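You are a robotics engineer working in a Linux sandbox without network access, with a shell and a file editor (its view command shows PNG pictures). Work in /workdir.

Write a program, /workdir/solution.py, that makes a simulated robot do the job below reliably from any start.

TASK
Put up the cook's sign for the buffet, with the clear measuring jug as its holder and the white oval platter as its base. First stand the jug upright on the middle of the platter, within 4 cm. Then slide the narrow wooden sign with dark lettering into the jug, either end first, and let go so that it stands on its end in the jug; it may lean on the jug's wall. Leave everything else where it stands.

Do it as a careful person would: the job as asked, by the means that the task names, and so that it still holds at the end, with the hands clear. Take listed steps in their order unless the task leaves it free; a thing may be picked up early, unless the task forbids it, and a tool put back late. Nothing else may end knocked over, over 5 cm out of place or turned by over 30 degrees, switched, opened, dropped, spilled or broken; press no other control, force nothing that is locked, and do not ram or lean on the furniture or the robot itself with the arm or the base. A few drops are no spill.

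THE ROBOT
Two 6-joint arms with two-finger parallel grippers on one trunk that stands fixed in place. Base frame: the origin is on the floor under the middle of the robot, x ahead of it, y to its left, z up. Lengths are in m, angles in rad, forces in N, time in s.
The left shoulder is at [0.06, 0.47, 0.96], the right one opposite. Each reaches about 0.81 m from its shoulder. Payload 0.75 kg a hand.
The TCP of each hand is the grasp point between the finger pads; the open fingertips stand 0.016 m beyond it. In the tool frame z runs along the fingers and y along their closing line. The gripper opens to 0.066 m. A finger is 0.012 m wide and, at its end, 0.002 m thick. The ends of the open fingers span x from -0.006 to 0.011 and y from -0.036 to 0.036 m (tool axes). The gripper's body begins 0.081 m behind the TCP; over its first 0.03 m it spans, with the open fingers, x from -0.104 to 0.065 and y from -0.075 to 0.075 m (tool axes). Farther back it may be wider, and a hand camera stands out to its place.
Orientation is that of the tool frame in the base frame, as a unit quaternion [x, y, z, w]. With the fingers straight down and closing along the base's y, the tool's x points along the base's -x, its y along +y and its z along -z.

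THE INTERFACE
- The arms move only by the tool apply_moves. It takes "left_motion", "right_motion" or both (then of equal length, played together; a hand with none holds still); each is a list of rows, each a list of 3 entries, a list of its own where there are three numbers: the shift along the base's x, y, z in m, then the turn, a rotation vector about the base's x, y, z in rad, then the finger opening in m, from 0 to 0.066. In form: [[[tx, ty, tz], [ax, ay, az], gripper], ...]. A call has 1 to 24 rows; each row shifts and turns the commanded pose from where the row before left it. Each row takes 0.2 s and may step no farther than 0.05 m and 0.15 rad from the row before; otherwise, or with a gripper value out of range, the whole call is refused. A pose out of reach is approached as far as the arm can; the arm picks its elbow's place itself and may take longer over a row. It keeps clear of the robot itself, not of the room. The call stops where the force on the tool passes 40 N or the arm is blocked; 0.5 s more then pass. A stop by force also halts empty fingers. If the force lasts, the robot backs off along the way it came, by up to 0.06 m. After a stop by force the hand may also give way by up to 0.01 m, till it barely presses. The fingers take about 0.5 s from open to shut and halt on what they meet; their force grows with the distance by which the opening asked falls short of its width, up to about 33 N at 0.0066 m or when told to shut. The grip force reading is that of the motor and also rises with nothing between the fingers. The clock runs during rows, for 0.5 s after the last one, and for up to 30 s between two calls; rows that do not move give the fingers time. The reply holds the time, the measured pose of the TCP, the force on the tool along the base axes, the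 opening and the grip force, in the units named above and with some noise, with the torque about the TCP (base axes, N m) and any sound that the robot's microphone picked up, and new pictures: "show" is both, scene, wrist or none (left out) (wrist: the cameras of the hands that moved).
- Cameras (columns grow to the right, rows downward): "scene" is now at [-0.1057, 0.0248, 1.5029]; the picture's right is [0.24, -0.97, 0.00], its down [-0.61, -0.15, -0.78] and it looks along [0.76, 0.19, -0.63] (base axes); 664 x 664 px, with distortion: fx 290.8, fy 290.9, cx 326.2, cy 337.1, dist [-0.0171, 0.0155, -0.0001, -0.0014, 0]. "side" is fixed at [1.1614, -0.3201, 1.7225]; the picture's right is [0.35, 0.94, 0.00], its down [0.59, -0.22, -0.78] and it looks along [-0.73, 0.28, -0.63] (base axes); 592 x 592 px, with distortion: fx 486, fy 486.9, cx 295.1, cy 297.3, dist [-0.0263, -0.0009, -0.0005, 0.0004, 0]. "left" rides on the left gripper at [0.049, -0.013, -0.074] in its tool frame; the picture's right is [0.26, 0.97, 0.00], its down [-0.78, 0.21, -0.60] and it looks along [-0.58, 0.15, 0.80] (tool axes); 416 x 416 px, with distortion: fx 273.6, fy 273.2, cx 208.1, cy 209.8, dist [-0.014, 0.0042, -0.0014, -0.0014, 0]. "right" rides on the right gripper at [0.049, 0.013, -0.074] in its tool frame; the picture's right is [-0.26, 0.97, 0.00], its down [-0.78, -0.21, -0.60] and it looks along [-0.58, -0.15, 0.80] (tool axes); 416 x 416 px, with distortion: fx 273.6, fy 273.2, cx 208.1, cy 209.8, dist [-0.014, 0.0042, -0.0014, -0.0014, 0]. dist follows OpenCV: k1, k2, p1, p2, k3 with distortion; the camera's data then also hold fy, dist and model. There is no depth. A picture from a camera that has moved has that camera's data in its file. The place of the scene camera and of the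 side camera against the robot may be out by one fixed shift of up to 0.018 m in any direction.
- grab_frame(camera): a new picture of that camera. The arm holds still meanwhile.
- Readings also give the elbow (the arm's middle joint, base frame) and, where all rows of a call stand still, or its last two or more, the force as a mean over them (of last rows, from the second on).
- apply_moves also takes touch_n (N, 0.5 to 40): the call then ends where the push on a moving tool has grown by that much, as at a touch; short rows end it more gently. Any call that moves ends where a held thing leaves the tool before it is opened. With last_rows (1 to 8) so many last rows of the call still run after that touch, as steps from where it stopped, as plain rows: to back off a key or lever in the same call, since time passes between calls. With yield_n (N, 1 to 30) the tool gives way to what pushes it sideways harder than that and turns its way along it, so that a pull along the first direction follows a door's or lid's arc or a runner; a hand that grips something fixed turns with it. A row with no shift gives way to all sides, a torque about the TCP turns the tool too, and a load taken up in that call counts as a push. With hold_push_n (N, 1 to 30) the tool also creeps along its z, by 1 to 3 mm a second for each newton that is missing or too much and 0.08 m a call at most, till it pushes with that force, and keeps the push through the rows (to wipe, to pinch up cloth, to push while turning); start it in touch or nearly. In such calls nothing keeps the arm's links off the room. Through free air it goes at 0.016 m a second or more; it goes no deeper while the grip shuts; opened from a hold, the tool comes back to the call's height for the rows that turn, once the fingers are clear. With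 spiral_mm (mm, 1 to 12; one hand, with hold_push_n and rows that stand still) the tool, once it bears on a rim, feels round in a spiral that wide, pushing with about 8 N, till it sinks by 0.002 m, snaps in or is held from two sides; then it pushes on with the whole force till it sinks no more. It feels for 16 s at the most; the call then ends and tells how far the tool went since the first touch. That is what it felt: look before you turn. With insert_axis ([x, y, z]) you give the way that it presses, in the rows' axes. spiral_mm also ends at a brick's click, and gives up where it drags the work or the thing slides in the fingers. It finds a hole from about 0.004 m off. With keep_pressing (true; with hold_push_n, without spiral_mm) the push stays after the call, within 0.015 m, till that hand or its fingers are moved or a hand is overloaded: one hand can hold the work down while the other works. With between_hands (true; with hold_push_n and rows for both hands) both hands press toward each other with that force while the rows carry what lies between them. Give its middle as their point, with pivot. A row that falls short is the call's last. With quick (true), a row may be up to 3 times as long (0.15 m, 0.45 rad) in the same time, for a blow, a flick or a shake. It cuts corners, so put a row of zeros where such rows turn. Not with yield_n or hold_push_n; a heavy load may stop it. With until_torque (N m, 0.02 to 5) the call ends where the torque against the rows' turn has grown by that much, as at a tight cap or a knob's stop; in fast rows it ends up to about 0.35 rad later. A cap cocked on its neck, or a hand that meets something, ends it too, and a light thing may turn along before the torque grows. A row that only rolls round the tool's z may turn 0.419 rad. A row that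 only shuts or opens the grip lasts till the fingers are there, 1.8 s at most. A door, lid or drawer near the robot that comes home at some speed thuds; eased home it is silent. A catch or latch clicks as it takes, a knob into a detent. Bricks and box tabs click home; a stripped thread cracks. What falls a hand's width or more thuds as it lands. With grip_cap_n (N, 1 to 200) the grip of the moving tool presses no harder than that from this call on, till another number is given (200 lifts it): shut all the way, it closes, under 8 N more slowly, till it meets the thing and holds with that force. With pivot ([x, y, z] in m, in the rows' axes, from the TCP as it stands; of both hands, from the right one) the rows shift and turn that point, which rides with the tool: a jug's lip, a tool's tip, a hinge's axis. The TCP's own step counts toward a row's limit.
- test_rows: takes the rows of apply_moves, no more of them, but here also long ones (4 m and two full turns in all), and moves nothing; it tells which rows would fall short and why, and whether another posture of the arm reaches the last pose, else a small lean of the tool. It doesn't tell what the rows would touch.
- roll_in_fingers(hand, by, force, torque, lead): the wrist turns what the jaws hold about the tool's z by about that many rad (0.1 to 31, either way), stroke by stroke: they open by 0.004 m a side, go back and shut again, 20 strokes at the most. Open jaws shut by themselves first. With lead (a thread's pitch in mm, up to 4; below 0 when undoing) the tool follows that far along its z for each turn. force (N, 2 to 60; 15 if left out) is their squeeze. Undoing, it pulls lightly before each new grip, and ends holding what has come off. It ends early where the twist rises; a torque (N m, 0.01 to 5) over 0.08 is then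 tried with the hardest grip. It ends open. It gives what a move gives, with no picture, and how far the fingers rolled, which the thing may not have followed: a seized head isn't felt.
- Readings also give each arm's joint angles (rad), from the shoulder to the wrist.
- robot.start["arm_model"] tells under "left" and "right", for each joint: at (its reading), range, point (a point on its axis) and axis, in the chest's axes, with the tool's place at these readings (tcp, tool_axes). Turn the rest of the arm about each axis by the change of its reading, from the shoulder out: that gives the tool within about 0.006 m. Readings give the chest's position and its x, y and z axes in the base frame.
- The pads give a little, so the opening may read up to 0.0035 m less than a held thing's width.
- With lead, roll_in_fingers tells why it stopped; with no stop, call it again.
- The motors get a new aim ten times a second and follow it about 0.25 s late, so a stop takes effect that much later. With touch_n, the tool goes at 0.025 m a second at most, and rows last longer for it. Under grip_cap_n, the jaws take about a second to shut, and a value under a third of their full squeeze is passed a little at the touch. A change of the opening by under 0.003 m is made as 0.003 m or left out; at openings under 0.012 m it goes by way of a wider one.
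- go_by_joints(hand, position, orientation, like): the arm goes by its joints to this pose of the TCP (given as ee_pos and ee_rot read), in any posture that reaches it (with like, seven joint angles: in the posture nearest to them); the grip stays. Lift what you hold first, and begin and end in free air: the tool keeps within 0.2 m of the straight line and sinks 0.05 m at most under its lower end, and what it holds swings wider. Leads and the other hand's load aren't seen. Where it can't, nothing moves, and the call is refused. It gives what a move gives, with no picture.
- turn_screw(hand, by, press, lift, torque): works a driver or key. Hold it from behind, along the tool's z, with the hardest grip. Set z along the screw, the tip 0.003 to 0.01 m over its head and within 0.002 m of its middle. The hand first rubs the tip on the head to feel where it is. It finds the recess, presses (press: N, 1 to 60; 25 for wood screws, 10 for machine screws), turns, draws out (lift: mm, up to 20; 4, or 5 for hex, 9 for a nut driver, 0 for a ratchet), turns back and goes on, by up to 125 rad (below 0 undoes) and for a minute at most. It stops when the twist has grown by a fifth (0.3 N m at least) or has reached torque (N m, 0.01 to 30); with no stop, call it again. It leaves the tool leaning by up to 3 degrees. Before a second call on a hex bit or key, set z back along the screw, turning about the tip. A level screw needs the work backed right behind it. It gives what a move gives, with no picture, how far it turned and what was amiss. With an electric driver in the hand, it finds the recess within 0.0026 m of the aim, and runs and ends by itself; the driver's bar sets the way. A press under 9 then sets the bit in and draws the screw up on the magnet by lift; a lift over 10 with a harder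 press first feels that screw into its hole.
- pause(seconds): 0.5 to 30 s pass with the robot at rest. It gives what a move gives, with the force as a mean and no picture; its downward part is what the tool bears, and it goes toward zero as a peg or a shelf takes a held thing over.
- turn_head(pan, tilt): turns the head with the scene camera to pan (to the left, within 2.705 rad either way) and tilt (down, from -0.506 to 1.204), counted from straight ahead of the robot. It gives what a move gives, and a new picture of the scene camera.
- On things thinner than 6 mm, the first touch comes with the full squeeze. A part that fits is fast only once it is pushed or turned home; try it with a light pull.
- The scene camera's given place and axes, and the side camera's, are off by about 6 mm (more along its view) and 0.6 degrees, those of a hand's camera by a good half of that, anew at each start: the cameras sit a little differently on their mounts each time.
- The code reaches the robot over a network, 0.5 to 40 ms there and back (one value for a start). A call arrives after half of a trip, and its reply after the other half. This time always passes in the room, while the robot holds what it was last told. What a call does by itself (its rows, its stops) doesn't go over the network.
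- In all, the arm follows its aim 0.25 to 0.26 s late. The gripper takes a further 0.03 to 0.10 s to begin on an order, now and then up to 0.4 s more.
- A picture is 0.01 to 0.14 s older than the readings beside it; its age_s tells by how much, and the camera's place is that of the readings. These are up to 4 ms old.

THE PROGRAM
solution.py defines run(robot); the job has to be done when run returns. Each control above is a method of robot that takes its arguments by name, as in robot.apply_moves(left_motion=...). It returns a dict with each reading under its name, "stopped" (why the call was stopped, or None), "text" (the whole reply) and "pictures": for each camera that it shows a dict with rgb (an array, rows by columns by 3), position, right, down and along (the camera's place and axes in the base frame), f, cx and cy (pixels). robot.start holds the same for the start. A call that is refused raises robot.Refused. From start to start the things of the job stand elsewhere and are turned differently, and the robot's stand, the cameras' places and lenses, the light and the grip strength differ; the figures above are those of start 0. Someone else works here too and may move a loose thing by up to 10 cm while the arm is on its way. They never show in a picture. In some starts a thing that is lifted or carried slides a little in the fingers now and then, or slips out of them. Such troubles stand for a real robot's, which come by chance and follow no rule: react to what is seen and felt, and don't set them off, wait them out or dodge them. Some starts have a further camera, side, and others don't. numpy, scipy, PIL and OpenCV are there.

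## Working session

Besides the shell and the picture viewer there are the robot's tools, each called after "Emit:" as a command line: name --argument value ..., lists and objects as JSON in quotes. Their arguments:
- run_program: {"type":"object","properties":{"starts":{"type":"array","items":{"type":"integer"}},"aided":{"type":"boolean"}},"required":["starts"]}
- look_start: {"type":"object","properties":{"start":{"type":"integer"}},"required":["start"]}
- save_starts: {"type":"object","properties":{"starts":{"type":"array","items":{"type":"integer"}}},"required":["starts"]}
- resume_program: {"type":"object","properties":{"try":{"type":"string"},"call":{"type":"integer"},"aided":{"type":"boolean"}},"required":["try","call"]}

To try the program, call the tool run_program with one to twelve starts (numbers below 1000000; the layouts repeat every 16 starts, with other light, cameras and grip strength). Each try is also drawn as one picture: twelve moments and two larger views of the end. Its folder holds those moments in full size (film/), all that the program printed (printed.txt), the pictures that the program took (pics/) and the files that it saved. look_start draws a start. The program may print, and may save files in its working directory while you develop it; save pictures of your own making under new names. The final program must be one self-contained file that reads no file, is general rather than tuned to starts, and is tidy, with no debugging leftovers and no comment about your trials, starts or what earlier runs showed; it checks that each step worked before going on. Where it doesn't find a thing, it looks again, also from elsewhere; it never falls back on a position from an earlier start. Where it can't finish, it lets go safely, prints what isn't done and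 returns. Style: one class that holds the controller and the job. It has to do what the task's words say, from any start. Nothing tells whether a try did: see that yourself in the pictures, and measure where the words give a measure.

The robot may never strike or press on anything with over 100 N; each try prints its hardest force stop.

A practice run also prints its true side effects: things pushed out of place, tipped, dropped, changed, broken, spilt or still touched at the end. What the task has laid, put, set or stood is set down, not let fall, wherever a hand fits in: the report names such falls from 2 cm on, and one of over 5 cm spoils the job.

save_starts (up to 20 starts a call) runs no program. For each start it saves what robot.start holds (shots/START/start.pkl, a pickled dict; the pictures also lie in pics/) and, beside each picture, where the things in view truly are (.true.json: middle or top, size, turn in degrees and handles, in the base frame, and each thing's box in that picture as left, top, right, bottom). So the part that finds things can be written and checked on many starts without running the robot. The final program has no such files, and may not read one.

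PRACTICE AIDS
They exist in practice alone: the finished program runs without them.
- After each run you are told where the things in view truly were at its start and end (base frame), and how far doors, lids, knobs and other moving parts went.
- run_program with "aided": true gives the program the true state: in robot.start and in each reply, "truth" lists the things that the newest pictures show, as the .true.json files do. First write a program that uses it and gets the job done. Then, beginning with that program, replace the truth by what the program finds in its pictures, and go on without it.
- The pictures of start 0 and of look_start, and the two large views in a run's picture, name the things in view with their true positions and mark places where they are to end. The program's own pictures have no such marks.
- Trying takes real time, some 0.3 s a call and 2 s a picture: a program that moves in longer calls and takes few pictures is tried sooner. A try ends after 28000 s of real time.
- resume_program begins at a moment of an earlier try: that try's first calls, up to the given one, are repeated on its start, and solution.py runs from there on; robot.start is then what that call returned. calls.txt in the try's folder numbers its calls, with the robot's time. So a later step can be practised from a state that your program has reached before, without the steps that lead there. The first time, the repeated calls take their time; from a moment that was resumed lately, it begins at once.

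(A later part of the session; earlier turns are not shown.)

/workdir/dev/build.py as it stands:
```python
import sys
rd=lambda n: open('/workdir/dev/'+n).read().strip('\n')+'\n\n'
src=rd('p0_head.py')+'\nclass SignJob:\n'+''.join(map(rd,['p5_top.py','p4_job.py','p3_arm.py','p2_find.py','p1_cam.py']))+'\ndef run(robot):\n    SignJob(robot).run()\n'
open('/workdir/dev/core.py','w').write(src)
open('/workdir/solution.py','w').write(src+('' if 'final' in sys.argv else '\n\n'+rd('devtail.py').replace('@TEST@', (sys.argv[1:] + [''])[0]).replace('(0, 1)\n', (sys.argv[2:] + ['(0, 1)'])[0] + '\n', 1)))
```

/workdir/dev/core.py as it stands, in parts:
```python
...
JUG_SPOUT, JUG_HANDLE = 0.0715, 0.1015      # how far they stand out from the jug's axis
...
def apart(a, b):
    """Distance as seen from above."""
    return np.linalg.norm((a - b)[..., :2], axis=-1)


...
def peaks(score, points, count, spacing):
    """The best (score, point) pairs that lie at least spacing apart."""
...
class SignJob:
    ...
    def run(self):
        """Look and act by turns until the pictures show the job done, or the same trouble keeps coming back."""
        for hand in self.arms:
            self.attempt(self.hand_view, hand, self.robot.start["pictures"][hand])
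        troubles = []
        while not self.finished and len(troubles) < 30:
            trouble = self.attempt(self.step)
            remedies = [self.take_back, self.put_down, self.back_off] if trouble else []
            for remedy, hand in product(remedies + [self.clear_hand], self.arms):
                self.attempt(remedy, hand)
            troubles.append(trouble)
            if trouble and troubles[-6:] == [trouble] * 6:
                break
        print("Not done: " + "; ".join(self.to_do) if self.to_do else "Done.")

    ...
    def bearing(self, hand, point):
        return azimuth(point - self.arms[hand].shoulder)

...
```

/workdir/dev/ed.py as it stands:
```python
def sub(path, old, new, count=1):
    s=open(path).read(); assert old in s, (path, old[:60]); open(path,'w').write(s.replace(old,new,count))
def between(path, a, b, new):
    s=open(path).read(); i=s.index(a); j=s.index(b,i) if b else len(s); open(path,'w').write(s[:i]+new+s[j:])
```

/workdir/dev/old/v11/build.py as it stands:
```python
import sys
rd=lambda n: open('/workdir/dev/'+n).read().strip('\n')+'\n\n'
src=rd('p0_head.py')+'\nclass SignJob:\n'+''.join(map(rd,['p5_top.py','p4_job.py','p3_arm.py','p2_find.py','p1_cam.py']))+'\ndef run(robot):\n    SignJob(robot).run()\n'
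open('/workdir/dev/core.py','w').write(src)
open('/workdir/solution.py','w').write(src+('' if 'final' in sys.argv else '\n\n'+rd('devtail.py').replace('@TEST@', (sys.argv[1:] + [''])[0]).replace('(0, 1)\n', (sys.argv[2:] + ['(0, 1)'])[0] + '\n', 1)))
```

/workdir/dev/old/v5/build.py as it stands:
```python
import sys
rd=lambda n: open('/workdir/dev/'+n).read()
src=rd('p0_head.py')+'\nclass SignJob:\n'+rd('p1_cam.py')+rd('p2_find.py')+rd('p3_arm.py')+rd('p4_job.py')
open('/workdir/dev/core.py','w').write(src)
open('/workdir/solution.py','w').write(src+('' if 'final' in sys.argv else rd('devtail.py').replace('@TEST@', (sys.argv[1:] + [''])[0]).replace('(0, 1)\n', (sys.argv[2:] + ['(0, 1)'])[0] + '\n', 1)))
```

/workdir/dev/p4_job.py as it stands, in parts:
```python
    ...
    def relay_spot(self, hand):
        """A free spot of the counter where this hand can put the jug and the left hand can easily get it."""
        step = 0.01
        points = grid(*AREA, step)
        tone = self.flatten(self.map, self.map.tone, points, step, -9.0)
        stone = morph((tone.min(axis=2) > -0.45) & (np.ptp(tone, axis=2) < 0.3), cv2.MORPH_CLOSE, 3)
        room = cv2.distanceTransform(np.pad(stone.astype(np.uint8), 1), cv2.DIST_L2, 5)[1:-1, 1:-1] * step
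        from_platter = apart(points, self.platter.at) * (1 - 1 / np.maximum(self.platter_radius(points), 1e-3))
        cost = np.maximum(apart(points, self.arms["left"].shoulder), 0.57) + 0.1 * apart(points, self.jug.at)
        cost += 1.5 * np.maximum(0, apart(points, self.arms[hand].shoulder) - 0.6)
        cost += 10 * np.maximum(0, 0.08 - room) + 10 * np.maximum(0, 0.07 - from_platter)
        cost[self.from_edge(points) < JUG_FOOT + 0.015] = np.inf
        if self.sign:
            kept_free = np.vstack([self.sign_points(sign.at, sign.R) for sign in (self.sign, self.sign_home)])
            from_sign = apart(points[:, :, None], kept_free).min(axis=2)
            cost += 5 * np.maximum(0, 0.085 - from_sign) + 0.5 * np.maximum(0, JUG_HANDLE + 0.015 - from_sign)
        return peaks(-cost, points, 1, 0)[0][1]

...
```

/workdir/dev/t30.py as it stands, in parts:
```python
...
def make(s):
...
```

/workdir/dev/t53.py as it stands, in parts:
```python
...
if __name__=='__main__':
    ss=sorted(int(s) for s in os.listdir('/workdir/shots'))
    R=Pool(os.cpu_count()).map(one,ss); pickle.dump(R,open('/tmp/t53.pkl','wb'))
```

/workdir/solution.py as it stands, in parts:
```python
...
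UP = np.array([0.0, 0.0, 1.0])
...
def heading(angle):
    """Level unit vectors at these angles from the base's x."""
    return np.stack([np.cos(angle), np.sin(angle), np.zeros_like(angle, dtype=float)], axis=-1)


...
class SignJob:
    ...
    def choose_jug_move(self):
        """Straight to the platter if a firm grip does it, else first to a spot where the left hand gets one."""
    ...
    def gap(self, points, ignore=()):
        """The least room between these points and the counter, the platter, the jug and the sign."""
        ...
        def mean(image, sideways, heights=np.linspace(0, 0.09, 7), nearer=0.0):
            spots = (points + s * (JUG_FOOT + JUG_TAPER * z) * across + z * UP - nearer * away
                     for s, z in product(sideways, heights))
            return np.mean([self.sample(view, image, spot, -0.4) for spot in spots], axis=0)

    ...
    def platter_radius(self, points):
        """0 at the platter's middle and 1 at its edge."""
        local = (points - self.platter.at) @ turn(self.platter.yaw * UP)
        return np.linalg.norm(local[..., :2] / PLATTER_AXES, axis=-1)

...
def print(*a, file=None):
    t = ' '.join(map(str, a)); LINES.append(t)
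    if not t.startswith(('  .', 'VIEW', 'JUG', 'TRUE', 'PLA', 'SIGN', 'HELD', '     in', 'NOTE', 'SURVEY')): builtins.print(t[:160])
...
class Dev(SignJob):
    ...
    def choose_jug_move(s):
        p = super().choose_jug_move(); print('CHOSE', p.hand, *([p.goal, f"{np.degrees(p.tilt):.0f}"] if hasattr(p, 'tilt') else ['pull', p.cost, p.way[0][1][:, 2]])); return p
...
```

Emit:
run_program --starts '[212,219,209,211,214,216,221,223]' --aided true

```text
start 212: the program ran to its end; ended at 408 s after 258 calls; force stops 0; side effects: none; picture: runs/065_start212/film.png
truly, at the start (base frame, m): measuring jug middle [0.55, -0.008, 0.982], turned 66.0 degrees; serving platter middle [0.551, 0.352, 0.924], turned 100.0 degrees; wooden sign middle [0.359, 0.186, 0.932], turned 89.0 degrees; dial middle [0.62, -0.46, 0.958], turned to 0.0 degrees (shut 0.0, open 355.0); kitchen timer middle [0.62, -0.46, 0.927], turned -105.0 degrees
truly, at the end (base frame, m): measuring jug middle [0.557, 0.356, 0.989], turned 102.0 degrees; serving platter middle [0.552, 0.356, 0.924], turned 104.0 degrees; wooden sign middle [0.556, 0.342, 1.005], turned 86.0 degrees; dial middle [0.62, -0.46, 0.958], turned to 0.0 degrees (shut 0.0, open 355.0); kitchen timer middle [0.62, -0.46, 0.927], turned -105.0 degrees
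truly, parts that move: dial turns from 0 (shut) to 355 (open) degrees: 0 at the start, 0 to 0 on the way, 0 at the end; ketchup bottle flip lid turns from 0 (shut) to 150 (open) degrees: -0 at the start, -0 to -0 on the way, -0 at the end; top linen unit drawer slides from 0 (shut) to 495 (open) mm: 0 at the start, 0 to 0 on the way, 0 at the end; tongs lock ring slides from 0 (shut) to 13 (open) mm: -0 at the start, -0 to -0 on the way, -0 at the end; heat dial turns from 0 (shut) to 220 (open) degrees: 40 at the start, 40 to 40 on the way, 40 at the end; second linen unit drawer slides from 0 (shut) to 495 (open) mm: 0 at the start, 0 to 0 on the way, 0 at the end; pan unit drawer slides from 0 (shut) to 495 (open) mm: 0 at the start, 0 to 0 on the way, 0 at the end
CHOSE right [ 0.36 -0.01  0.91] 40
CHOSE left [0.556 0.352 0.916] 27
Trouble: the jug has slid in the fingers
CHOSE left [0.556 0.352 0.916] 27
Trouble: TEST halt on a flat sign
INJECT at row 21 [0.391 0.323 1.047]
Trouble: the sign slipped out of the left hand
Trouble: the sign slipped out of the left hand
Trouble: the jug is no longer where it was
LAY BACK
Done.
cpu 118.044467047

start 219: the program ran to its end; ended at 231 s after 147 calls; force stops 0; side effects: none; picture: runs/065_start219/film.png
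truly, at the start (base frame, m): measuring jug middle [0.488, -0.233, 0.982], turned -117.0 degrees; serving platter middle [0.513, 0.105, 0.924], turned -80.0 degrees; wooden sign middle [0.268, 0.156, 0.932], turned -84.0 degrees; dial middle [0.57, -0.61, 0.958], turned to 0.0 degrees (shut 0.0, open 355.0); sauce bowl middle [0.59, -0.4, 0.933], turned -90.0 degrees; kitchen timer middle [0.57, -0.61, 0.927], turned -105.0 degrees; green tomato slice middle [0.6, 0.559, 0.92], turned 98.0 degrees; green tomato slice middle [0.593, 0.644, 0.92], turned 145.0 degrees; sauce spoon middle [0.61, -0.5, 0.919], turned 3.0 degrees; top linen unit drawer middle [0.505, -0.334, 0.78], slid to 0.0 (shut 0.0, open 0.495)
truly, at the end (base frame, m): measuring jug middle [0.518, 0.093, 0.989], turned -71.0 degrees; serving platter middle [0.513, 0.105, 0.924], turned -80.0 degrees; wooden sign middle [0.51, 0.108, 1.005], turned 98.0 degrees; dial middle [0.57, -0.61, 0.958], turned to 0.0 degrees (shut 0.0, open 355.0); sauce bowl middle [0.59, -0.4, 0.933], turned -90.0 degrees; kitchen timer middle [0.57, -0.61, 0.927], turned -105.0 degrees; green tomato slice middle [0.6, 0.559, 0.92], turned 98.0 degrees; green tomato slice middle [0.593, 0.644, 0.92], turned 145.0 degrees; sauce spoon middle [0.61, -0.5, 0.919], turned 3.0 degrees
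truly, parts that move: dial turns from 0 (shut) to 355 (open) degrees: 0 at the start, 0 to 0 on the way, 0 at the end; top linen unit drawer slides from 0 (shut) to 495 (open) mm: 0 at the start, 0 to 0 on the way, 0 at the end; ketchup bottle flip lid turns from 0 (shut) to 150 (open) degrees: -0 at the start, -0 to -0 on the way, -0 at the end; tongs lock ring slides from 0 (shut) to 13 (open) mm: -0 at the start, -0 to -0 on the way, -0 at the end; second linen unit drawer slides from 0 (shut) to 495 (open) mm: 0 at the start, 0 to 0 on the way, 0 at the end; pan unit drawer slides from 0 (shut) to 495 (open) mm: 0 at the start, 0 to 0 on the way, 0 at the end; heat dial turns from 0 (shut) to 220 (open) degrees: 40 at the start, 40 to 40 on the way, 40 at the end
CHOSE right [ 0.35 -0.02  0.91] 27
CHOSE left [0.512 0.108 0.916] 27
INJECT at row 14 [0.314 0.227 0.998]
Trouble: the sign slipped out of the left hand
Trouble: TEST halt on a flat sign
Done.
cpu 65.74859818499999

start 209: the program ran to its end; ended at 283 s after 189 calls; force stops 0; side effects: none; picture: runs/065_start209/film.png
truly, at the start (base frame, m): measuring jug middle [0.429, 0.027, 0.982], turned -16.0 degrees; serving platter middle [0.62, 0.32, 0.924], turned -90.0 degrees; wooden sign middle [0.389, 0.325, 0.932], turned 110.0 degrees; dial middle [0.67, -0.41, 0.958], turned to 0.0 degrees (shut 0.0, open 355.0); kitchen timer middle [0.67, -0.41, 0.927], turned -105.0 degrees
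truly, at the end (base frame, m): measuring jug middle [0.63, 0.329, 0.989], turned 36.0 degrees; serving platter middle [0.62, 0.32, 0.924], turned -90.0 degrees; wooden sign middle [0.614, 0.321, 1.005], turned -92.0 degrees; dial middle [0.67, -0.41, 0.958], turned to 0.0 degrees (shut 0.0, open 355.0); kitchen timer middle [0.67, -0.41, 0.927], turned -105.0 degrees
truly, parts that move: dial turns from 0 (shut) to 355 (open) degrees: 0 at the start, 0 to 0 on the way, 0 at the end; top linen unit drawer slides from 0 (shut) to 495 (open) mm: 0 at the start, 0 to 0 on the way, 0 at the end; tongs lock ring slides from 0 (shut) to 13 (open) mm: -0 at the start, -0 to -0 on the way, -0 at the end; second linen unit drawer slides from 0 (shut) to 495 (open) mm: 0 at the start, 0 to 0 on the way, 0 at the end; pan unit drawer slides from 0 (shut) to 495 (open) mm: 0 at the start, 0 to 0 on the way, 0 at the end; heat dial turns from 0 (shut) to 220 (open) degrees: 40 at the start, 40 to 40 on the way, 40 at the end
CHOSE left [0.612 0.324 0.916] 27
Trouble: the jug is no longer where it was
CHOSE right [0.4  0.02 0.91] 27
CHOSE left [0.616 0.324 0.916] 27
INJECT at row 21 [0.422 0.408 1.034]
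Trouble: the sign slipped out of the left hand
MAKE ROOM
PUSH
Trouble: TEST halt on a flat sign
Done.
cpu 77.29481850900001

start 211: the program ran to its end; ended at 275 s after 180 calls; force stops 0; side effects: none; picture: runs/065_start211/film.png
truly, at the start (base frame, m): measuring jug middle [0.47, -0.159, 0.982], turned -131.0 degrees; serving platter middle [0.68, 0.285, 0.924], turned -86.0 degrees; wooden sign middle [0.448, 0.137, 0.932], turned 93.0 degrees
truly, at the end (base frame, m): measuring jug middle [0.666, 0.266, 0.989], turned -72.0 degrees; serving platter middle [0.682, 0.286, 0.924], turned -84.0 degrees; wooden sign middle [0.662, 0.277, 1.005], turned -109.0 degrees
truly, parts that move: dial turns from 0 (shut) to 355 (open) degrees: 0 at the start, 0 to 0 on the way, 0 at the end; top linen unit drawer slides from 0 (shut) to 495 (open) mm: 0 at the start, 0 to 0 on the way, 0 at the end; second linen unit drawer slides from 0 (shut) to 495 (open) mm: 0 at the start, 0 to 0 on the way, 0 at the end; tongs lock ring slides from 0 (shut) to 13 (open) mm: -0 at the start, -0 to -0 on the way, -0 at the end; pan unit drawer slides from 0 (shut) to 495 (open) mm: 0 at the start, 0 to 0 on the way, 0 at the end; heat dial turns from 0 (shut) to 220 (open) degrees: 40 at the start, 40 to 40 on the way, 40 at the end
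CHOSE right [ 0.46 -0.04  0.91] 27
CHOSE left [0.659 0.275 0.916] 35
INJECT at row 19 [0.479 0.269 1.036]
Trouble: the sign slipped out of the left hand
Trouble: TEST halt on a flat sign
Trouble: the sign is not where it was seen
Done.
cpu 85.542860163

start 214: the program ran to its end; ended at 215 s after 149 calls; force stops 0; side effects: none; picture: runs/065_start214/film.png
truly, at the start (base frame, m): measuring jug middle [0.452, -0.03, 0.982], turned 45.0 degrees; serving platter middle [0.579, 0.335, 0.924], turned 94.0 degrees; wooden sign middle [0.377, 0.349, 0.932], turned -117.0 degrees; dial middle [0.67, -0.36, 0.958], turned to 0.0 degrees (shut 0.0, open 355.0); kitchen timer middle [0.67, -0.36, 0.927], turned -105.0 degrees
truly, at the end (base frame, m): measuring jug middle [0.583, 0.34, 0.989], turned 107.0 degrees; serving platter middle [0.579, 0.335, 0.924], turned 94.0 degrees; wooden sign middle [0.584, 0.326, 1.005], turned 118.0 degrees; dial middle [0.67, -0.36, 0.958], turned to 0.0 degrees (shut 0.0, open 355.0)
truly, parts that move: dial turns from 0 (shut) to 355 (open) degrees: 0 at the start, 0 to 0 on the way, 0 at the end; top linen unit drawer slides from 0 (shut) to 495 (open) mm: 0 at the start, 0 to 0 on the way, 0 at the end; second linen unit drawer slides from 0 (shut) to 495 (open) mm: 0 at the start, 0 to 0 on the way, 0 at the end; tongs lock ring slides from 0 (shut) to 13 (open) mm: -0 at the start, -0 to -0 on the way, -0 at the end; pan unit drawer slides from 0 (shut) to 495 (open) mm: 0 at the start, 0 to 0 on the way, 0 at the end; heat dial turns from 0 (shut) to 220 (open) degrees: 40 at the start, 40 to 40 on the way, 40 at the end
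CHOSE right [0.41 0.02 0.91] 27
CHOSE left [0.584 0.336 0.916] 27
INJECT at row 9 [0.376 0.284 0.985]
Trouble: the sign slipped out of the left hand
Done.
cpu 51.464352568

start 216: the program ran to its end; ended at 386 s after 234 calls; force stops 0; side effects: none; picture: runs/065_start216/film.png
truly, at the start (base frame, m): measuring jug middle [0.44, -0.118, 0.982], turned 127.0 degrees; serving platter middle [0.596, 0.267, 0.924], turned 92.0 degrees; wooden sign middle [0.388, 0.214, 0.932], turned -56.0 degrees; dial middle [0.67, -0.46, 0.958], turned to 0.0 degrees (shut 0.0, open 355.0); kitchen timer middle [0.67, -0.46, 0.927], turned -105.0 degrees
truly, at the end (base frame, m): measuring jug middle [0.597, 0.266, 0.989], turned -141.0 degrees; serving platter middle [0.596, 0.267, 0.924], turned 92.0 degrees; wooden sign middle [0.607, 0.276, 1.005], turned 35.0 degrees; dial middle [0.67, -0.46, 0.958], turned to 0.0 degrees (shut 0.0, open 355.0); kitchen timer middle [0.67, -0.46, 0.927], turned -105.0 degrees
truly, parts that move: dial turns from 0 (shut) to 355 (open) degrees: 0 at the start, 0 to 0 on the way, 0 at the end; top linen unit drawer slides from 0 (shut) to 495 (open) mm: 0 at the start, 0 to 0 on the way, 0 at the end; second linen unit drawer slides from 0 (shut) to 495 (open) mm: 0 at the start, 0 to 0 on the way, 0 at the end; tongs lock ring slides from 0 (shut) to 13 (open) mm: -0 at the start, -0 to -0 on the way, -0 at the end; pan unit drawer slides from 0 (shut) to 495 (open) mm: 0 at the start, 0 to 0 on the way, 0 at the end; heat dial turns from 0 (shut) to 220 (open) degrees: 40 at the start, 40 to 40 on the way, 40 at the end
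CHOSE right [0.4  0.02 0.91] 27
CHOSE left [0.596 0.264 0.916] 27
Trouble: the jug has slid in the fingers
CHOSE left [0.596 0.264 0.916] 27
INJECT at row 15 [0.39  0.291 1.002]
Trouble: the sign slipped out of the left hand
Trouble: TEST halt on a flat sign
Trouble: the sign slipped out of the left hand
Trouble: the sign slipped out of the left hand
Trouble: the sign slipped out of the left hand
Done.
cpu 125.426523918

start 221: the program ran to its end; ended at 317 s after 216 calls; force stops 0; side effects: none; picture: runs/065_start221/film.png
truly, at the start (base frame, m): measuring jug middle [0.366, -0.126, 0.982], turned 100.0 degrees; serving platter middle [0.498, 0.233, 0.924], turned -88.0 degrees; wooden sign middle [0.306, 0.143, 0.932], turned -103.0 degrees; dial middle [0.57, -0.51, 0.958], turned to 0.0 degrees (shut 0.0, open 355.0); kitchen timer middle [0.57, -0.51, 0.927], turned -105.0 degrees; sauce bowl middle [0.59, -0.3, 0.933], turned -90.0 degrees; sauce spoon middle [0.61, -0.4, 0.919], turned 3.0 degrees; green tomato slice middle [0.6, 0.659, 0.92], turned 98.0 degrees; pan unit drawer middle [0.506, 0.37, 0.786], slid to 0.0 (shut 0.0, open 0.495)
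truly, at the end (base frame, m): measuring jug middle [0.498, 0.235, 0.989], turned 110.0 degrees; serving platter middle [0.498, 0.233, 0.924], turned -88.0 degrees; wooden sign middle [0.503, 0.224, 1.005], turned 108.0 degrees; dial middle [0.57, -0.51, 0.958], turned to 0.0 degrees (shut 0.0, open 355.0); kitchen timer middle [0.57, -0.51, 0.927], turned -105.0 degrees; sauce bowl middle [0.59, -0.3, 0.933], turned -90.0 degrees; sauce spoon middle [0.61, -0.4, 0.919], turned 3.0 degrees; green tomato slice middle [0.6, 0.659, 0.92], turned 98.0 degrees; pan unit drawer middle [0.506, 0.37, 0.786], slid to 0.0 (shut 0.0, open 0.495)
truly, parts that move: dial turns from 0 (shut) to 355 (open) degrees: 0 at the start, 0 to 0 on the way, 0 at the end; pan unit drawer slides from 0 (shut) to 495 (open) mm: 0 at the start, 0 to 0 on the way, 0 at the end; top linen unit drawer slides from 0 (shut) to 495 (open) mm: 0 at the start, 0 to 0 on the way, 0 at the end; ketchup bottle flip lid turns from 0 (shut) to 150 (open) degrees: -0 at the start, -0 to -0 on the way, -0 at the end; tongs lock ring slides from 0 (shut) to 13 (open) mm: -0 at the start, -0 to -0 on the way, -0 at the end; second linen unit drawer slides from 0 (shut) to 495 (open) mm: 0 at the start, 0 to 0 on the way, 0 at the end; heat dial turns from 0 (shut) to 220 (open) degrees: 40 at the start, 40 to 40 on the way, 40 at the end
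CHOSE right [0.4  0.01 0.91] 27
CHOSE left [0.5   0.232 0.916] 27
Trouble: the jug has slid in the fingers
CHOSE left [0.5   0.232 0.916] 27
INJECT at row 14 [0.34  0.238 1.015]
Trouble: the sign slipped out of the left hand
Trouble: TEST halt on a flat sign
Trouble: the sign slipped out of the left hand
Done.
cpu 75.551759484

start 223: the program ran to its end; ended at 243 s after 158 calls; force stops 0; side effects: none; picture: runs/065_start223/film.png
truly, at the start (base frame, m): measuring jug middle [0.382, -0.151, 0.982], turned 107.0 degrees; serving platter middle [0.555, 0.303, 0.924], turned -92.0 degrees; wooden sign middle [0.312, 0.176, 0.932], turned -70.0 degrees; dial middle [0.57, -0.51, 0.958], turned to 0.0 degrees (shut 0.0, open 355.0); kitchen timer middle [0.57, -0.51, 0.927], turned -105.0 degrees; sauce bowl middle [0.59, -0.3, 0.933], turned -90.0 degrees; sauce spoon middle [0.61, -0.4, 0.919], turned 3.0 degrees; green tomato slice middle [0.6, 0.659, 0.92], turned 98.0 degrees; pan unit drawer middle [0.506, 0.37, 0.786], slid to 0.0 (shut 0.0, open 0.495)
truly, at the end (base frame, m): measuring jug middle [0.551, 0.299, 0.989], turned 143.0 degrees; serving platter middle [0.555, 0.303, 0.924], turned -92.0 degrees; wooden sign middle [0.561, 0.288, 1.005], turned -25.0 degrees; dial middle [0.57, -0.51, 0.958], turned to 0.0 degrees (shut 0.0, open 355.0); kitchen timer middle [0.57, -0.51, 0.927], turned -105.0 degrees; sauce bowl middle [0.59, -0.3, 0.933], turned -90.0 degrees; sauce spoon middle [0.61, -0.4, 0.919], turned 3.0 degrees; green tomato slice middle [0.6, 0.659, 0.92], turned 98.0 degrees; pan unit drawer middle [0.506, 0.37, 0.786], slid to 0.0 (shut 0.0, open 0.495)
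truly, parts that move: dial turns from 0 (shut) to 355 (open) degrees: 0 at the start, 0 to 0 on the way, 0 at the end; pan unit drawer slides from 0 (shut) to 495 (open) mm: 0 at the start, 0 to 0 on the way, 0 at the end; ketchup bottle flip lid turns from 0 (shut) to 150 (open) degrees: -0 at the start, -0 to -0 on the way, -0 at the end; top linen unit drawer slides from 0 (shut) to 495 (open) mm: 0 at the start, 0 to 0 on the way, 0 at the end; tongs lock ring slides from 0 (shut) to 13 (open) mm: -0 at the start, -0 to -0 on the way, -0 at the end; second linen unit drawer slides from 0 (shut) to 495 (open) mm: 0 at the start, 0 to 0 on the way, 0 at the end; heat dial turns from 0 (shut) to 220 (open) degrees: 40 at the start, 40 to 40 on the way, 40 at the end
CHOSE right [ 0.33 -0.03  0.91] 27
CHOSE left [0.556 0.3   0.916] 27
INJECT at row 12 [0.323 0.262 0.998]
Trouble: the sign slipped out of the left hand
Trouble: TEST halt on a flat sign
Done.
cpu 67.627903907
```

```bash
cd /workdir/runs; for r in 065_start216 065_start221; do echo == $r; sed -n '/INJECT at/,$p' $r/full.txt | grep -E "^(TRUE (before fingers|fingers 0.000)|Trouble|PLAN grip|HELD|     in)" | grep -v "0.0[4-6][0-9]* 0.06.* z=0.9.*ZZZ" | sed 's/ jug \[[^]]*\] yaw=[-0-9.]* tilt=[0-9.]* z=[0-9.]*//' | cut -c1-175 | head -42; done; echo; grep -E "^(TRUE (carried|before set)|Trouble|CHOSE|PLAN grip)" 065_start212/full.txt | cut -c1-190 | head -18
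```

```text
== 065_start216
Trouble: the sign slipped out of the left hand
TRUE before fingers 110 0.0 0.0659  sign [0.449, 0.246, 0.92] yaw=-78.0 tilt=90 z=0.91
TRUE before fingers 113 0.0448 0.0659  sign [0.449, 0.246, 0.92] yaw=-78.0 tilt=90 z=0.91
PLAN grip cost=0.64 end=1 tilt=35 station=0.069 open=0.059 first=0
TRUE before fingers 128 0.0585 0.0659  sign [0.449, 0.246, 0.92] yaw=-78.0 tilt=90 z=0.91
TRUE fingers 0.000->0.044 129 0.044 0.0659  sign [0.449, 0.245, 0.92] yaw=-77.0 tilt=90 z=0.91
Trouble: TEST halt on a flat sign
TRUE before fingers 129 0.044 0.0659  sign [0.449, 0.245, 0.92] yaw=-77.0 tilt=90 z=0.91
PLAN grip cost=0.64 end=1 tilt=35 station=0.069 open=0.059 first=0
TRUE before fingers 147 0.0588 0.0659  sign [0.449, 0.245, 0.92] yaw=-77.0 tilt=90 z=0.91
TRUE fingers 0.000->0.044 148 0.044 0.0659  sign [0.449, 0.245, 0.92] yaw=-77.0 tilt=90 z=0.91
Trouble: the sign slipped out of the left hand
TRUE before fingers 149 0.0348 0.0659  sign [0.432, 0.247, 0.923] yaw=-76.0 tilt=91 z=0.911
PLAN grip cost=0.43 end=1 tilt=35 station=0.069 open=0.066 first=0
TRUE before fingers 166 0.0659 0.0659  sign [0.43, 0.246, 0.92] yaw=-78.0 tilt=90 z=0.91
TRUE fingers 0.000->0.044 167 0.044 0.0659  sign [0.43, 0.246, 0.92] yaw=-78.0 tilt=90 z=0.91
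Trouble: the sign slipped out of the left hand
TRUE before fingers 168 0.0 0.0659  sign [0.433, 0.249, 0.92] yaw=-80.0 tilt=90 z=0.91
TRUE before fingers 171 0.0448 0.0659  sign [0.433, 0.249, 0.92] yaw=-80.0 tilt=90 z=0.91
PLAN grip cost=0.43 end=1 tilt=35 station=0.069 open=0.066 first=0
TRUE before fingers 186 0.0655 0.0659  sign [0.433, 0.249, 0.92] yaw=-80.0 tilt=90 z=0.91
TRUE fingers 0.000->0.044 187 0.044 0.0659  sign [0.432, 0.249, 0.92] yaw=-80.0 tilt=90 z=0.91
Trouble: the sign slipped out of the left hand
TRUE before fingers 188 0.0 0.0659  sign [0.442, 0.26, 0.92] yaw=-79.0 tilt=90 z=0.91
TRUE before fingers 191 0.0448 0.0659  sign [0.442, 0.26, 0.92] yaw=-79.0 tilt=90 z=0.91
PLAN grip cost=0.43 end=1 tilt=35 station=0.069 open=0.066 first=0
TRUE before fingers 206 0.0659 0.0659  sign [0.442, 0.26, 0.92] yaw=-79.0 tilt=90 z=0.91
TRUE fingers 0.000->0.044 207 0.044 0.0659  sign [0.442, 0.259, 0.92] yaw=-79.0 tilt=90 z=0.91
HELD [] at=[0.437 0.26  0.966] d=[ 0.197 -0.98  -0.02 ] up=[-0.02  -1.    -0.003] ov=[0.92 0.94] err=[-3.1  0.2 -2.2] yaw=-79.0 tilt=91
     in hand [-49.8   0.   48.3] -> [-48.6  -0.9  49.3] angle [55.  53.2] nominal err=[-2.2  0.1 -0.7]
HELD [] at=[0.478 0.312 1.165] d=[ 0.113  0.004 -0.994] up=[-0.994  0.113  0.001] ov=[0.87 0.95] err=[-4.1 -4.   2.6] yaw=0.0 tilt=90
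     in hand [-48.6  -0.9  49.3] -> [-51.   -1.3  49.7] angle [53.2 53.3] nominal err=[-3.2 -4.4  4.8]
HELD [] at=[0.592 0.27  1.167] d=[ 0.089  0.002 -0.996] up=[-0.996  0.089  0.002] ov=[0.87 0.96] err=[-5.6 -2.6  1.2] yaw=-1.0 tilt=90
     in hand [-51.   -1.3  49.7] -> [-52.5  -1.4  49.1] angle [53.3 54.9] nominal err=[-4.4 -2.6  2.3]
TRUE before fingers 221 0.044 0.0659  sign [0.609, 0.276, 1.005] yaw=-178.0 tilt=90 z=0.92
== 065_start221
Trouble: the sign slipped out of the left hand
TRUE before fingers 116 0.0 0.0658  sign [0.34, 0.169, 0.92] yaw=-94.0 tilt=90 z=0.91
TRUE before fingers 119 0.0445 0.0658  sign [0.34, 0.169, 0.92] yaw=-94.0 tilt=90 z=0.91
PLAN grip cost=2.93 end=-1 tilt=25 station=0.069 open=0.066 first=2
TRUE before fingers 135 0.0655 0.0658  sign [0.34, 0.169, 0.92] yaw=-94.0 tilt=90 z=0.91
TRUE fingers 0.000->0.0442 136 0.0442 0.0658  sign [0.339, 0.17, 0.92] yaw=-95.0 tilt=90 z=0.91
Trouble: TEST halt on a flat sign
TRUE before fingers 136 0.0442 0.0658  sign [0.339, 0.17, 0.92] yaw=-95.0 tilt=90 z=0.91
PLAN grip cost=2.85 end=-1 tilt=25 station=0.069 open=0.066 first=2
TRUE before fingers 161 0.0661 0.0658  sign [0.339, 0.17, 0.92] yaw=-95.0 tilt=90 z=0.91
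TRUE fingers 0.000->0.0442 162 0.0442 0.0658  sign [0.34, 0.17, 0.921] yaw=-94.0 tilt=90 z=0.911
HELD [] at=[0.34  0.169 0.969] d=[ 0.093  0.996 -0.009] up=[-0.009  1.    -0.008] ov=[0.96 0.95] err=[ 1.   1.5 -2.5] yaw=-95.0 tilt=90
     in hand [-56.5   0.   40.2] -> [-56.8  -0.2  41. ] angle [65.  63.7] nominal err=[ 0.7  0.9 -1.8]
Trouble: the sign slipped out of the left hand
TRUE before fingers 166 0.0 0.0658  sign [0.344, 0.158, 0.92] yaw=-93.0 tilt=90 z=0.91
TRUE before fingers 170 0.0448 0.0658  sign [0.344, 0.158, 0.92] yaw=-93.0 tilt=90 z=0.91
PLAN grip cost=3.63 end=-1 tilt=25 station=0.069 open=0.066 first=2
TRUE before fingers 189 0.0658 0.0658  sign [0.344, 0.158, 0.92] yaw=-93.0 tilt=90 z=0.91
TRUE fingers 0.000->0.0442 190 0.0442 0.0658  sign [0.344, 0.158, 0.92] yaw=-93.0 tilt=90 z=0.91
HELD [] at=[0.346 0.157 0.971] d=[ 0.043  0.999 -0.014] up=[-0.014  1.    -0.002] ov=[0.95 0.95] err=[ 2.2  0.5 -3. ] yaw=-92.0 tilt=90
     in hand [-57.7  -0.   38.8] -> [-57.4  -0.7  40.8] angle [65.  63.4] nominal err=[ 1.4 -0.1 -1. ]
HELD [] at=[0.399 0.283 1.169] d=[-0.001  0.004 -1.   ] up=[-1.     0.004  0.001] ov=[0.78 0.96] err=[ 2.9  1.6 -1.2] yaw=-57.0 tilt=90
     in hand [-57.4  -0.7  40.8] -> [-57.2  -0.7  41.3] angle [63.4 63.4] nominal err=[ 2.7  2.1 -1.1]
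HELD [] at=[0.502 0.223 1.161] d=[-0.021  0.016 -1.   ] up=[-1.     0.024 -0.01 ] ov=[0.78 0.9 ] err=[ 2.   0.2 -3.9] yaw=-47.0 tilt=90
     in hand [-57.2  -0.7  41.3] -> [-62.6  -0.4  45.4] angle [63.4 64.3] nominal err=[1.8 1.4 2.8]
TRUE before fingers 204 0.0442 0.0658  sign [0.502, 0.223, 1.005] yaw=-144.0 tilt=90 z=0.92

CHOSE right [ 0.36 -0.01  0.91] 40
TRUE carried 21 0.066 0.0058  jug [0.355, 0.022, 0.991] yaw=91.0 tilt=5 z=0.91 sign [0.345, 0.187, 0.934] yaw=88.0 tilt=33 z=0.91
TRUE before set_down 24 0.066 0.0058  jug [0.353, 0.022, 1.019] yaw=91.0 tilt=5 z=0.938 sign [0.333, 0.187, 0.92] yaw=88.0 tilt=90 z=0.91
CHOSE left [0.556 0.352 0.916] 27
TRUE carried 53 0.0036 0.0658  jug [0.463, 0.118, 0.99] yaw=99.0 tilt=15 z=0.898 sign [0.333, 0.187, 0.92] yaw=88.0 tilt=90 z=0.91
Trouble: the jug has slid in the fingers
TRUE before set_down 56 0.0036 0.0658  jug [0.464, 0.121, 1.025] yaw=100.0 tilt=15 z=0.932 sign [0.333, 0.187, 0.92] yaw=88.0 tilt=90 z=0.91
CHOSE left [0.556 0.352 0.916] 27
TRUE carried 80 0.0067 0.0658  jug [0.477, 0.129, 1.003] yaw=89.0 tilt=2 z=0.927 sign [0.333, 0.187, 0.92] yaw=88.0 tilt=90 z=0.91
TRUE carried 86 0.0065 0.0658  jug [0.514, 0.223, 1.041] yaw=99.0 tilt=2 z=0.965 sign [0.333, 0.187, 0.92] yaw=88.0 tilt=90 z=0.91
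TRUE carried 92 0.0065 0.0658  jug [0.554, 0.319, 1.019] yaw=110.0 tilt=2 z=0.944 sign [0.333, 0.187, 0.92] yaw=88.0 tilt=90 z=0.91
TRUE carried 96 0.006 0.0658  jug [0.556, 0.353, 1.023] yaw=112.0 tilt=4 z=0.944 sign [0.333, 0.187, 0.92] yaw=88.0 tilt=90 z=0.91
TRUE before set_down 99 0.006 0.0658  jug [0.557, 0.353, 1.019] yaw=112.0 tilt=4 z=0.939 sign [0.333, 0.187, 0.92] yaw=88.0 tilt=90 z=0.91
PLAN grip cost=0.43 end=1 tilt=35 station=0.069 open=0.066 first=0
Trouble: TEST halt on a flat sign
PLAN grip cost=0.43 end=1 tilt=35 station=0.069 open=0.066 first=0
Trouble: the sign slipped out of the left hand
PLAN grip cost=1.39 end=-1 tilt=25 station=0.069 open=0.066 first=0
```

```bash
cd /workdir/dev; cp old/v11/final.py ../solution.py; cat > t56.py <<'E'
# clearance between the jug's handle and the sign at the relay spot
from t30 import *
import os
from multiprocessing import Pool
cv2.setNumThreads(1)
def one(a):
    s,dy=a; job=make(s); job.sign_home=job.sign; job.jug.yaw+=dy; out=[]
    for rnd in range(4):
        try: plan=job.choose_jug_move()
        except RuntimeError: return out+['X']
        if hasattr(plan,'pull'): job.jug.at=job.jug.at+plan.pull[-1][0]-plan.pull[0][0]; out.append('pull'); continue
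        if job.platter_radius(plan.goal)<1: return out+[f"L{np.degrees(plan.tilt):.0f}"]
        job.jug=Thing(at=plan.goal,yaw=plan.last_yaw)
        pts=plan.goal+np.array([(0.0935+u)*heading(plan.last_yaw)+w*heading(plan.last_yaw+np.pi/2)+0.035*UP for u in(-0.0065,0.0065) for w in(-0.012,0,0.012)])
        out.append(f"{plan.hand[0]}{np.degrees(plan.tilt):.0f}:{job.gap(pts,['counter','platter','wall','handle','spout'])*1000:.0f}")
    return out+['?']
if __name__=='__main__':
    turns=np.radians([0,60,120,180,240,300]); jobs=[(s,t) for s in range(208,224) for t in turns]
    R=Pool(2).map(one,jobs)
    for i in range(16): print(i,' | '.join(' '.join(r) for r in R[6*i:6*i+6]))
    g=[int(x.split(':')[1]) for r in R for x in r if ':' in x]; print('relays',len(g),'under 10 mm',sum(x<10 for x in g),'under 20',sum(x<20 for x in g),'dead',sum('X' in r or '?' in r for r in R),'mean last tilt',np.mean([int(r[-1][1:]) for r in R if r[-1][0]=='L']))
E
time OMP_NUM_THREADS=1 OPENBLAS_NUM_THREADS=1 timeout 570 python3 t56.py
```

```text
0 r40:216 L27 | l40:176 L27 | r40:61 L27 | r40:37 L27 | l40:93 L27 | r40:208 L27
1 L27 | L27 | L27 | L27 | L27 | L27
2 r31:266 L27 | r31:271 L27 | r31:237 L27 | r31:136 L27 | r31:129 L27 | r31:179 L27
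3 r27:166 L35 | r27:179 L40 | r27:115 L35 | r27:31 L35 | r27:-7 L40 | r27:107 L35
4 r40:21 L27 | pull L27 | r40:169 L27 | r40:204 L27 | pull L31 | r40:91 L27
5 r27:202 L27 | r27:200 L27 | r27:114 L27 | r27:17 L27 | r27:23 L27 | r27:154 L27
6 r27:198 L27 | L35 | L35 | r27:307 L27 | L35 | L35
7 pull L27 | pull L27 | pull L27 | pull r31:330 L27 | pull L31 | r50:290 L27
8 r27:161 L27 | r27:176 L27 | r27:207 L27 | r27:116 L27 | r27:95 L27 | r27:20 L27
9 r27:111 L27 | r27:228 L27 | r27:294 L27 | r27:298 L27 | r27:204 L27 | r27:115 L27
10 r27:165 L35 | r27:53 L35 | r27:32 L35 | r27:29 L35 | r27:153 L35 | r27:162 L35
11 r27:201 L27 | r27:129 L27 | r27:109 L27 | r27:14 L27 | r27:130 L27 | r27:149 L27
12 r27:321 L27 | r27:343 L27 | r27:248 L27 | r27:188 L27 | r27:158 L27 | r27:275 L27
13 r27:63 L27 | r27:50 L27 | r27:106 L27 | r27:172 L27 | r27:189 L27 | r27:147 L27
14 r27:153 L27 | r27:206 L27 | r27:206 L27 | r27:118 L27 | r27:20 L27 | r27:21 L27
15 r27:25 L27 | r27:156 L27 | r27:203 L27 | r27:207 L27 | r27:119 L27 | r27:35 L27
relays 80 under 10 mm 1 under 20 3 dead 0 mean last tilt 28.520833333333332
real	0m27.129s
user	0m51.617s
sys	0m0.863s
```

```bash
cd /workdir/dev; python3 - <<'E'
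from ed import *
between('p4_job.py','''            from_sign = apart(points[:, :, None], kept_free)''','''        return peaks(-cost''','''            yaw = self.jug.yaw + self.bearing(hand, points) - self.bearing(hand, self.jug.at)
            tips = [points + JUG_HANDLE * heading(yaw + swing) for swing in (-0.4, 0, 0.4)]
            from_sign, *from_tips = (apart(spots[:, :, None], kept_free).min(axis=2) for spots in [points] + tips)
            cost += 5 * np.maximum(0, 0.085 - from_sign) + 0.5 * np.maximum(0, JUG_HANDLE + 0.015 - from_sign)
            cost += 2 * np.maximum(0, 0.04 - np.min(from_tips, axis=0))
''')
sub('p5_top.py','len(troubles) < 30','len(troubles) < 36')
sub('p5_top.py','troubles[-6:] == [trouble] * 6','troubles[-8:] == [trouble] * 8')
E
python3 build.py none; cp old/v11/final.py ../solution.py; awk 'length>120' core.py; sed -n '/def relay_spot/,/def platter_goal/p' p4_job.py; OMP_NUM_THREADS=1 OPENBLAS_NUM_THREADS=1 timeout 570 python3 t56.py
```

```text
    def relay_spot(self, hand):
        """A free spot of the counter where this hand can put the jug and the left hand can easily get it."""
        step = 0.01
        points = grid(*AREA, step)
        tone = self.flatten(self.map, self.map.tone, points, step, -9.0)
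        stone = morph((tone.min(axis=2) > -0.45) & (np.ptp(tone, axis=2) < 0.3), cv2.MORPH_CLOSE, 3)
        room = cv2.distanceTransform(np.pad(stone.astype(np.uint8), 1), cv2.DIST_L2, 5)[1:-1, 1:-1] * step
        from_platter = apart(points, self.platter.at) * (1 - 1 / np.maximum(self.platter_radius(points), 1e-3))
        cost = np.maximum(apart(points, self.arms["left"].shoulder), 0.57) + 0.1 * apart(points, self.jug.at)
        cost += 1.5 * np.maximum(0, apart(points, self.arms[hand].shoulder) - 0.6)
        cost += 10 * np.maximum(0, 0.08 - room) + 10 * np.maximum(0, 0.07 - from_platter)
        cost[self.from_edge(points) < JUG_FOOT + 0.015] = np.inf
        if self.sign:
            kept_free = np.vstack([self.sign_points(sign.at, sign.R) for sign in (self.sign, self.sign_home)])
            yaw = self.jug.yaw + self.bearing(hand, points) - self.bearing(hand, self.jug.at)
            tips = [points + JUG_HANDLE * heading(yaw + swing) for swing in (-0.4, 0, 0.4)]
            from_sign, *from_tips = (apart(spots[:, :, None], kept_free).min(axis=2) for spots in [points] + tips)
            cost += 5 * np.maximum(0, 0.085 - from_sign) + 0.5 * np.maximum(0, JUG_HANDLE + 0.015 - from_sign)
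            cost += 2 * np.maximum(0, 0.04 - np.min(from_tips, axis=0))
        return peaks(-cost, points, 1, 0)[0][1]

    def platter_goal(self):
0 r40:216 L27 | l40:176 L27 | r40:61 L27 | r40:44 L27 | l40:93 L27 | r40:208 L27
1 L27 | L27 | L27 | L27 | L27 | L27
2 r31:266 L27 | r31:271 L27 | r31:237 L27 | r31:136 L27 | r31:129 L27 | r31:179 L27
3 r27:166 L35 | r27:179 L40 | r27:115 L35 | r27:62 L50 | r27:42 L50 | r27:107 L35
4 r40:42 L27 | pull L27 | r40:169 L27 | r40:204 L27 | pull L31 | r40:91 L27
5 r27:202 L27 | r27:200 L27 | r27:114 L27 | r27:37 L27 | r27:23 L27 | r27:154 L27
6 r27:198 L27 | L35 | L35 | r27:307 L27 | L35 | L35
7 pull L27 | pull L27 | pull L27 | pull r31:330 L27 | pull L31 | r50:290 L27
8 r27:161 L27 | r27:176 L27 | r27:207 L27 | r27:116 L27 | r27:95 L27 | r27:40 L27
9 r27:111 L27 | r27:228 L27 | r27:294 L27 | r27:298 L27 | r27:204 L27 | r27:115 L27
10 r27:165 L35 | r27:53 L35 | r27:78 l35:132 L35 | r27:43 l45:204 L35 | r27:153 L35 | r27:162 L35
11 r27:201 L27 | r27:129 L27 | r27:109 L27 | r27:42 L27 | r27:149 L27 | r27:149 L27
12 r27:321 L27 | r27:343 L27 | r27:248 L27 | r27:188 L27 | r27:158 L27 | r27:275 L27
13 r27:74 L27 | r27:123 L27 | r27:106 L27 | r27:172 L27 | r27:189 L27 | r27:147 L27
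14 r27:153 L27 | r27:206 L27 | r27:206 L27 | r27:118 L27 | r27:40 L27 | r27:21 L27
15 r27:39 L27 | r27:156 L27 | r27:203 L27 | r27:207 L27 | r27:119 L27 | r27:61 L27
relays 82 under 10 mm 0 under 20 0 dead 0 mean last tilt 28.78125
```

```bash
cd /workdir/dev; sed -i 's/cost += 2 \* np.maximum(0, 0.04 - np.min(from_tips, axis=0))/cost += 0.7 * np.maximum(0, 0.04 - np.min(from_tips, axis=0))/' p4_job.py; python3 build.py none; cp old/v11/final.py ../solution.py; OMP_NUM_THREADS=1 OPENBLAS_NUM_THREADS=1 timeout 570 python3 t56.py | grep -E "^(3|4|5|8|10|11|14|15|relays) "
```

```text
3 r27:166 L35 | r27:179 L40 | r27:115 L35 | r27:62 L50 | r27:-7 L40 | r27:107 L35
4 r40:21 L27 | pull L27 | r40:169 L27 | r40:204 L27 | pull L31 | r40:91 L27
5 r27:202 L27 | r27:200 L27 | r27:114 L27 | r27:17 L27 | r27:23 L27 | r27:154 L27
8 r27:161 L27 | r27:176 L27 | r27:207 L27 | r27:116 L27 | r27:95 L27 | r27:30 L27
10 r27:165 L35 | r27:53 L35 | r27:67 l35:132 L35 | r27:29 L35 | r27:153 L35 | r27:162 L35
11 r27:201 L27 | r27:129 L27 | r27:109 L27 | r27:58 L27 | r27:149 L27 | r27:149 L27
14 r27:153 L27 | r27:206 L27 | r27:206 L27 | r27:118 L27 | r27:20 L27 | r27:21 L27
15 r27:39 L27 | r27:156 L27 | r27:203 L27 | r27:207 L27 | r27:119 L27 | r27:41 L27
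relays 81 under 10 mm 1 under 20 2 dead 0 mean last tilt 28.677083333333332
```

```bash
cd /workdir/dev; sed -i 's/cost += 0.7 \* np.maximum(0, 0.04 - np.min(from_tips, axis=0))/cost += 2 * np.maximum(0, 0.04 - np.min(from_tips, axis=0))/; s/for swing in (-0.4, 0, 0.4)/for swing in (-0.25, 0, 0.25)/' p4_job.py; python3 build.py none; cp old/v11/final.py ../solution.py; OMP_NUM_THREADS=1 OPENBLAS_NUM_THREADS=1 timeout 570 python3 t56.py | grep -E "^(3|4|5|8|10|11|14|15|relays) "
cat > t57.py <<'E'
from t56 import *
if __name__=='__main__':
    ss=sorted(int(s) for s in os.listdir('/workdir/shots')); R=Pool(2).map(one,[(s,0) for s in ss])
    import collections,re
    for L in range(16):
        rs=[r for s,r in zip(ss,R) if s%16==L]; g=[int(x.split(':')[1]) for r in rs for x in r if ':' in x]
        print(L,dict(collections.Counter(re.sub(r':-?\d+','',' '.join(r)) for r in rs)),'least clearance',min(g,default=None))
E
OMP_NUM_THREADS=1 OPENBLAS_NUM_THREADS=1 timeout 500 python3 t57.py
```

```text
3 r27:166 L35 | r27:179 L40 | r27:115 L35 | r27:46 L40 | r27:42 L50 | r27:107 L35
4 r40:59 L27 | pull L27 | r40:169 L27 | r40:204 L27 | pull L31 | r40:91 L27
5 r27:202 L27 | r27:200 L27 | r27:114 L27 | r27:47 L27 | r27:23 L27 | r27:154 L27
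8 r27:161 L27 | r27:176 L27 | r27:207 L27 | r27:116 L27 | r27:95 L27 | r27:40 L27
10 r27:165 L35 | r27:53 L35 | r27:57 L35 | r27:43 l45:204 L35 | r27:153 L35 | r27:162 L35
11 r27:201 L27 | r27:129 L27 | r27:109 L27 | r27:46 L27 | r27:130 L27 | r27:149 L27
14 r27:153 L27 | r27:206 L27 | r27:206 L27 | r27:118 L27 | r27:48 L27 | r27:21 L27
15 r27:25 L27 | r27:156 L27 | r27:203 L27 | r27:207 L27 | r27:119 L27 | r27:51 L27
relays 81 under 10 mm 0 under 20 0 dead 0 mean last tilt 28.677083333333332
0 {'r40 L27': 16} least clearance 216
1 {'L27': 16} least clearance None
2 {'r31 L27': 17} least clearance 266
3 {'r27 L35': 13, 'r27 L40': 3} least clearance 162
4 {'r40 L27': 16} least clearance 59
5 {'r27 L27': 16} least clearance 202
6 {'r27 L27': 16} least clearance 198
7 {'pull L27': 16} least clearance None
8 {'r27 L27': 16} least clearance 152
9 {'r27 L27': 17} least clearance 111
10 {'r27 L35': 16} least clearance 159
11 {'r27 L27': 16} least clearance 189
12 {'r27 L27': 15} least clearance 321
13 {'r27 L27': 16} least clearance 63
14 {'r27 L27': 16} least clearance 153
15 {'r27 L27': 17} least clearance 25
```

```bash
cd /workdir/dev; python3 build.py final; awk 'length>120' ../solution.py; python3 -m py_compile ../solution.py && echo compiled; grep -nE "open\(|pickle|truth|TEST|print\(" ../solution.py; mkdir -p old/v12; cp p*.py build.py old/v12/; cp ../solution.py old/v12/final.py; md5sum ../solution.py; wc -l ../solution.py; diff old/v11/final.py ../solution.py | grep -c '^[<>]'
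```

```text
compiled
141:        print("Not done: " + "; ".join(self.to_do) if self.to_do else "Done.")
168:            print("Trouble:", trouble)
8f6cc58986dde95d319acfc8f72fa897  ../solution.py
1428 ../solution.py
28
```

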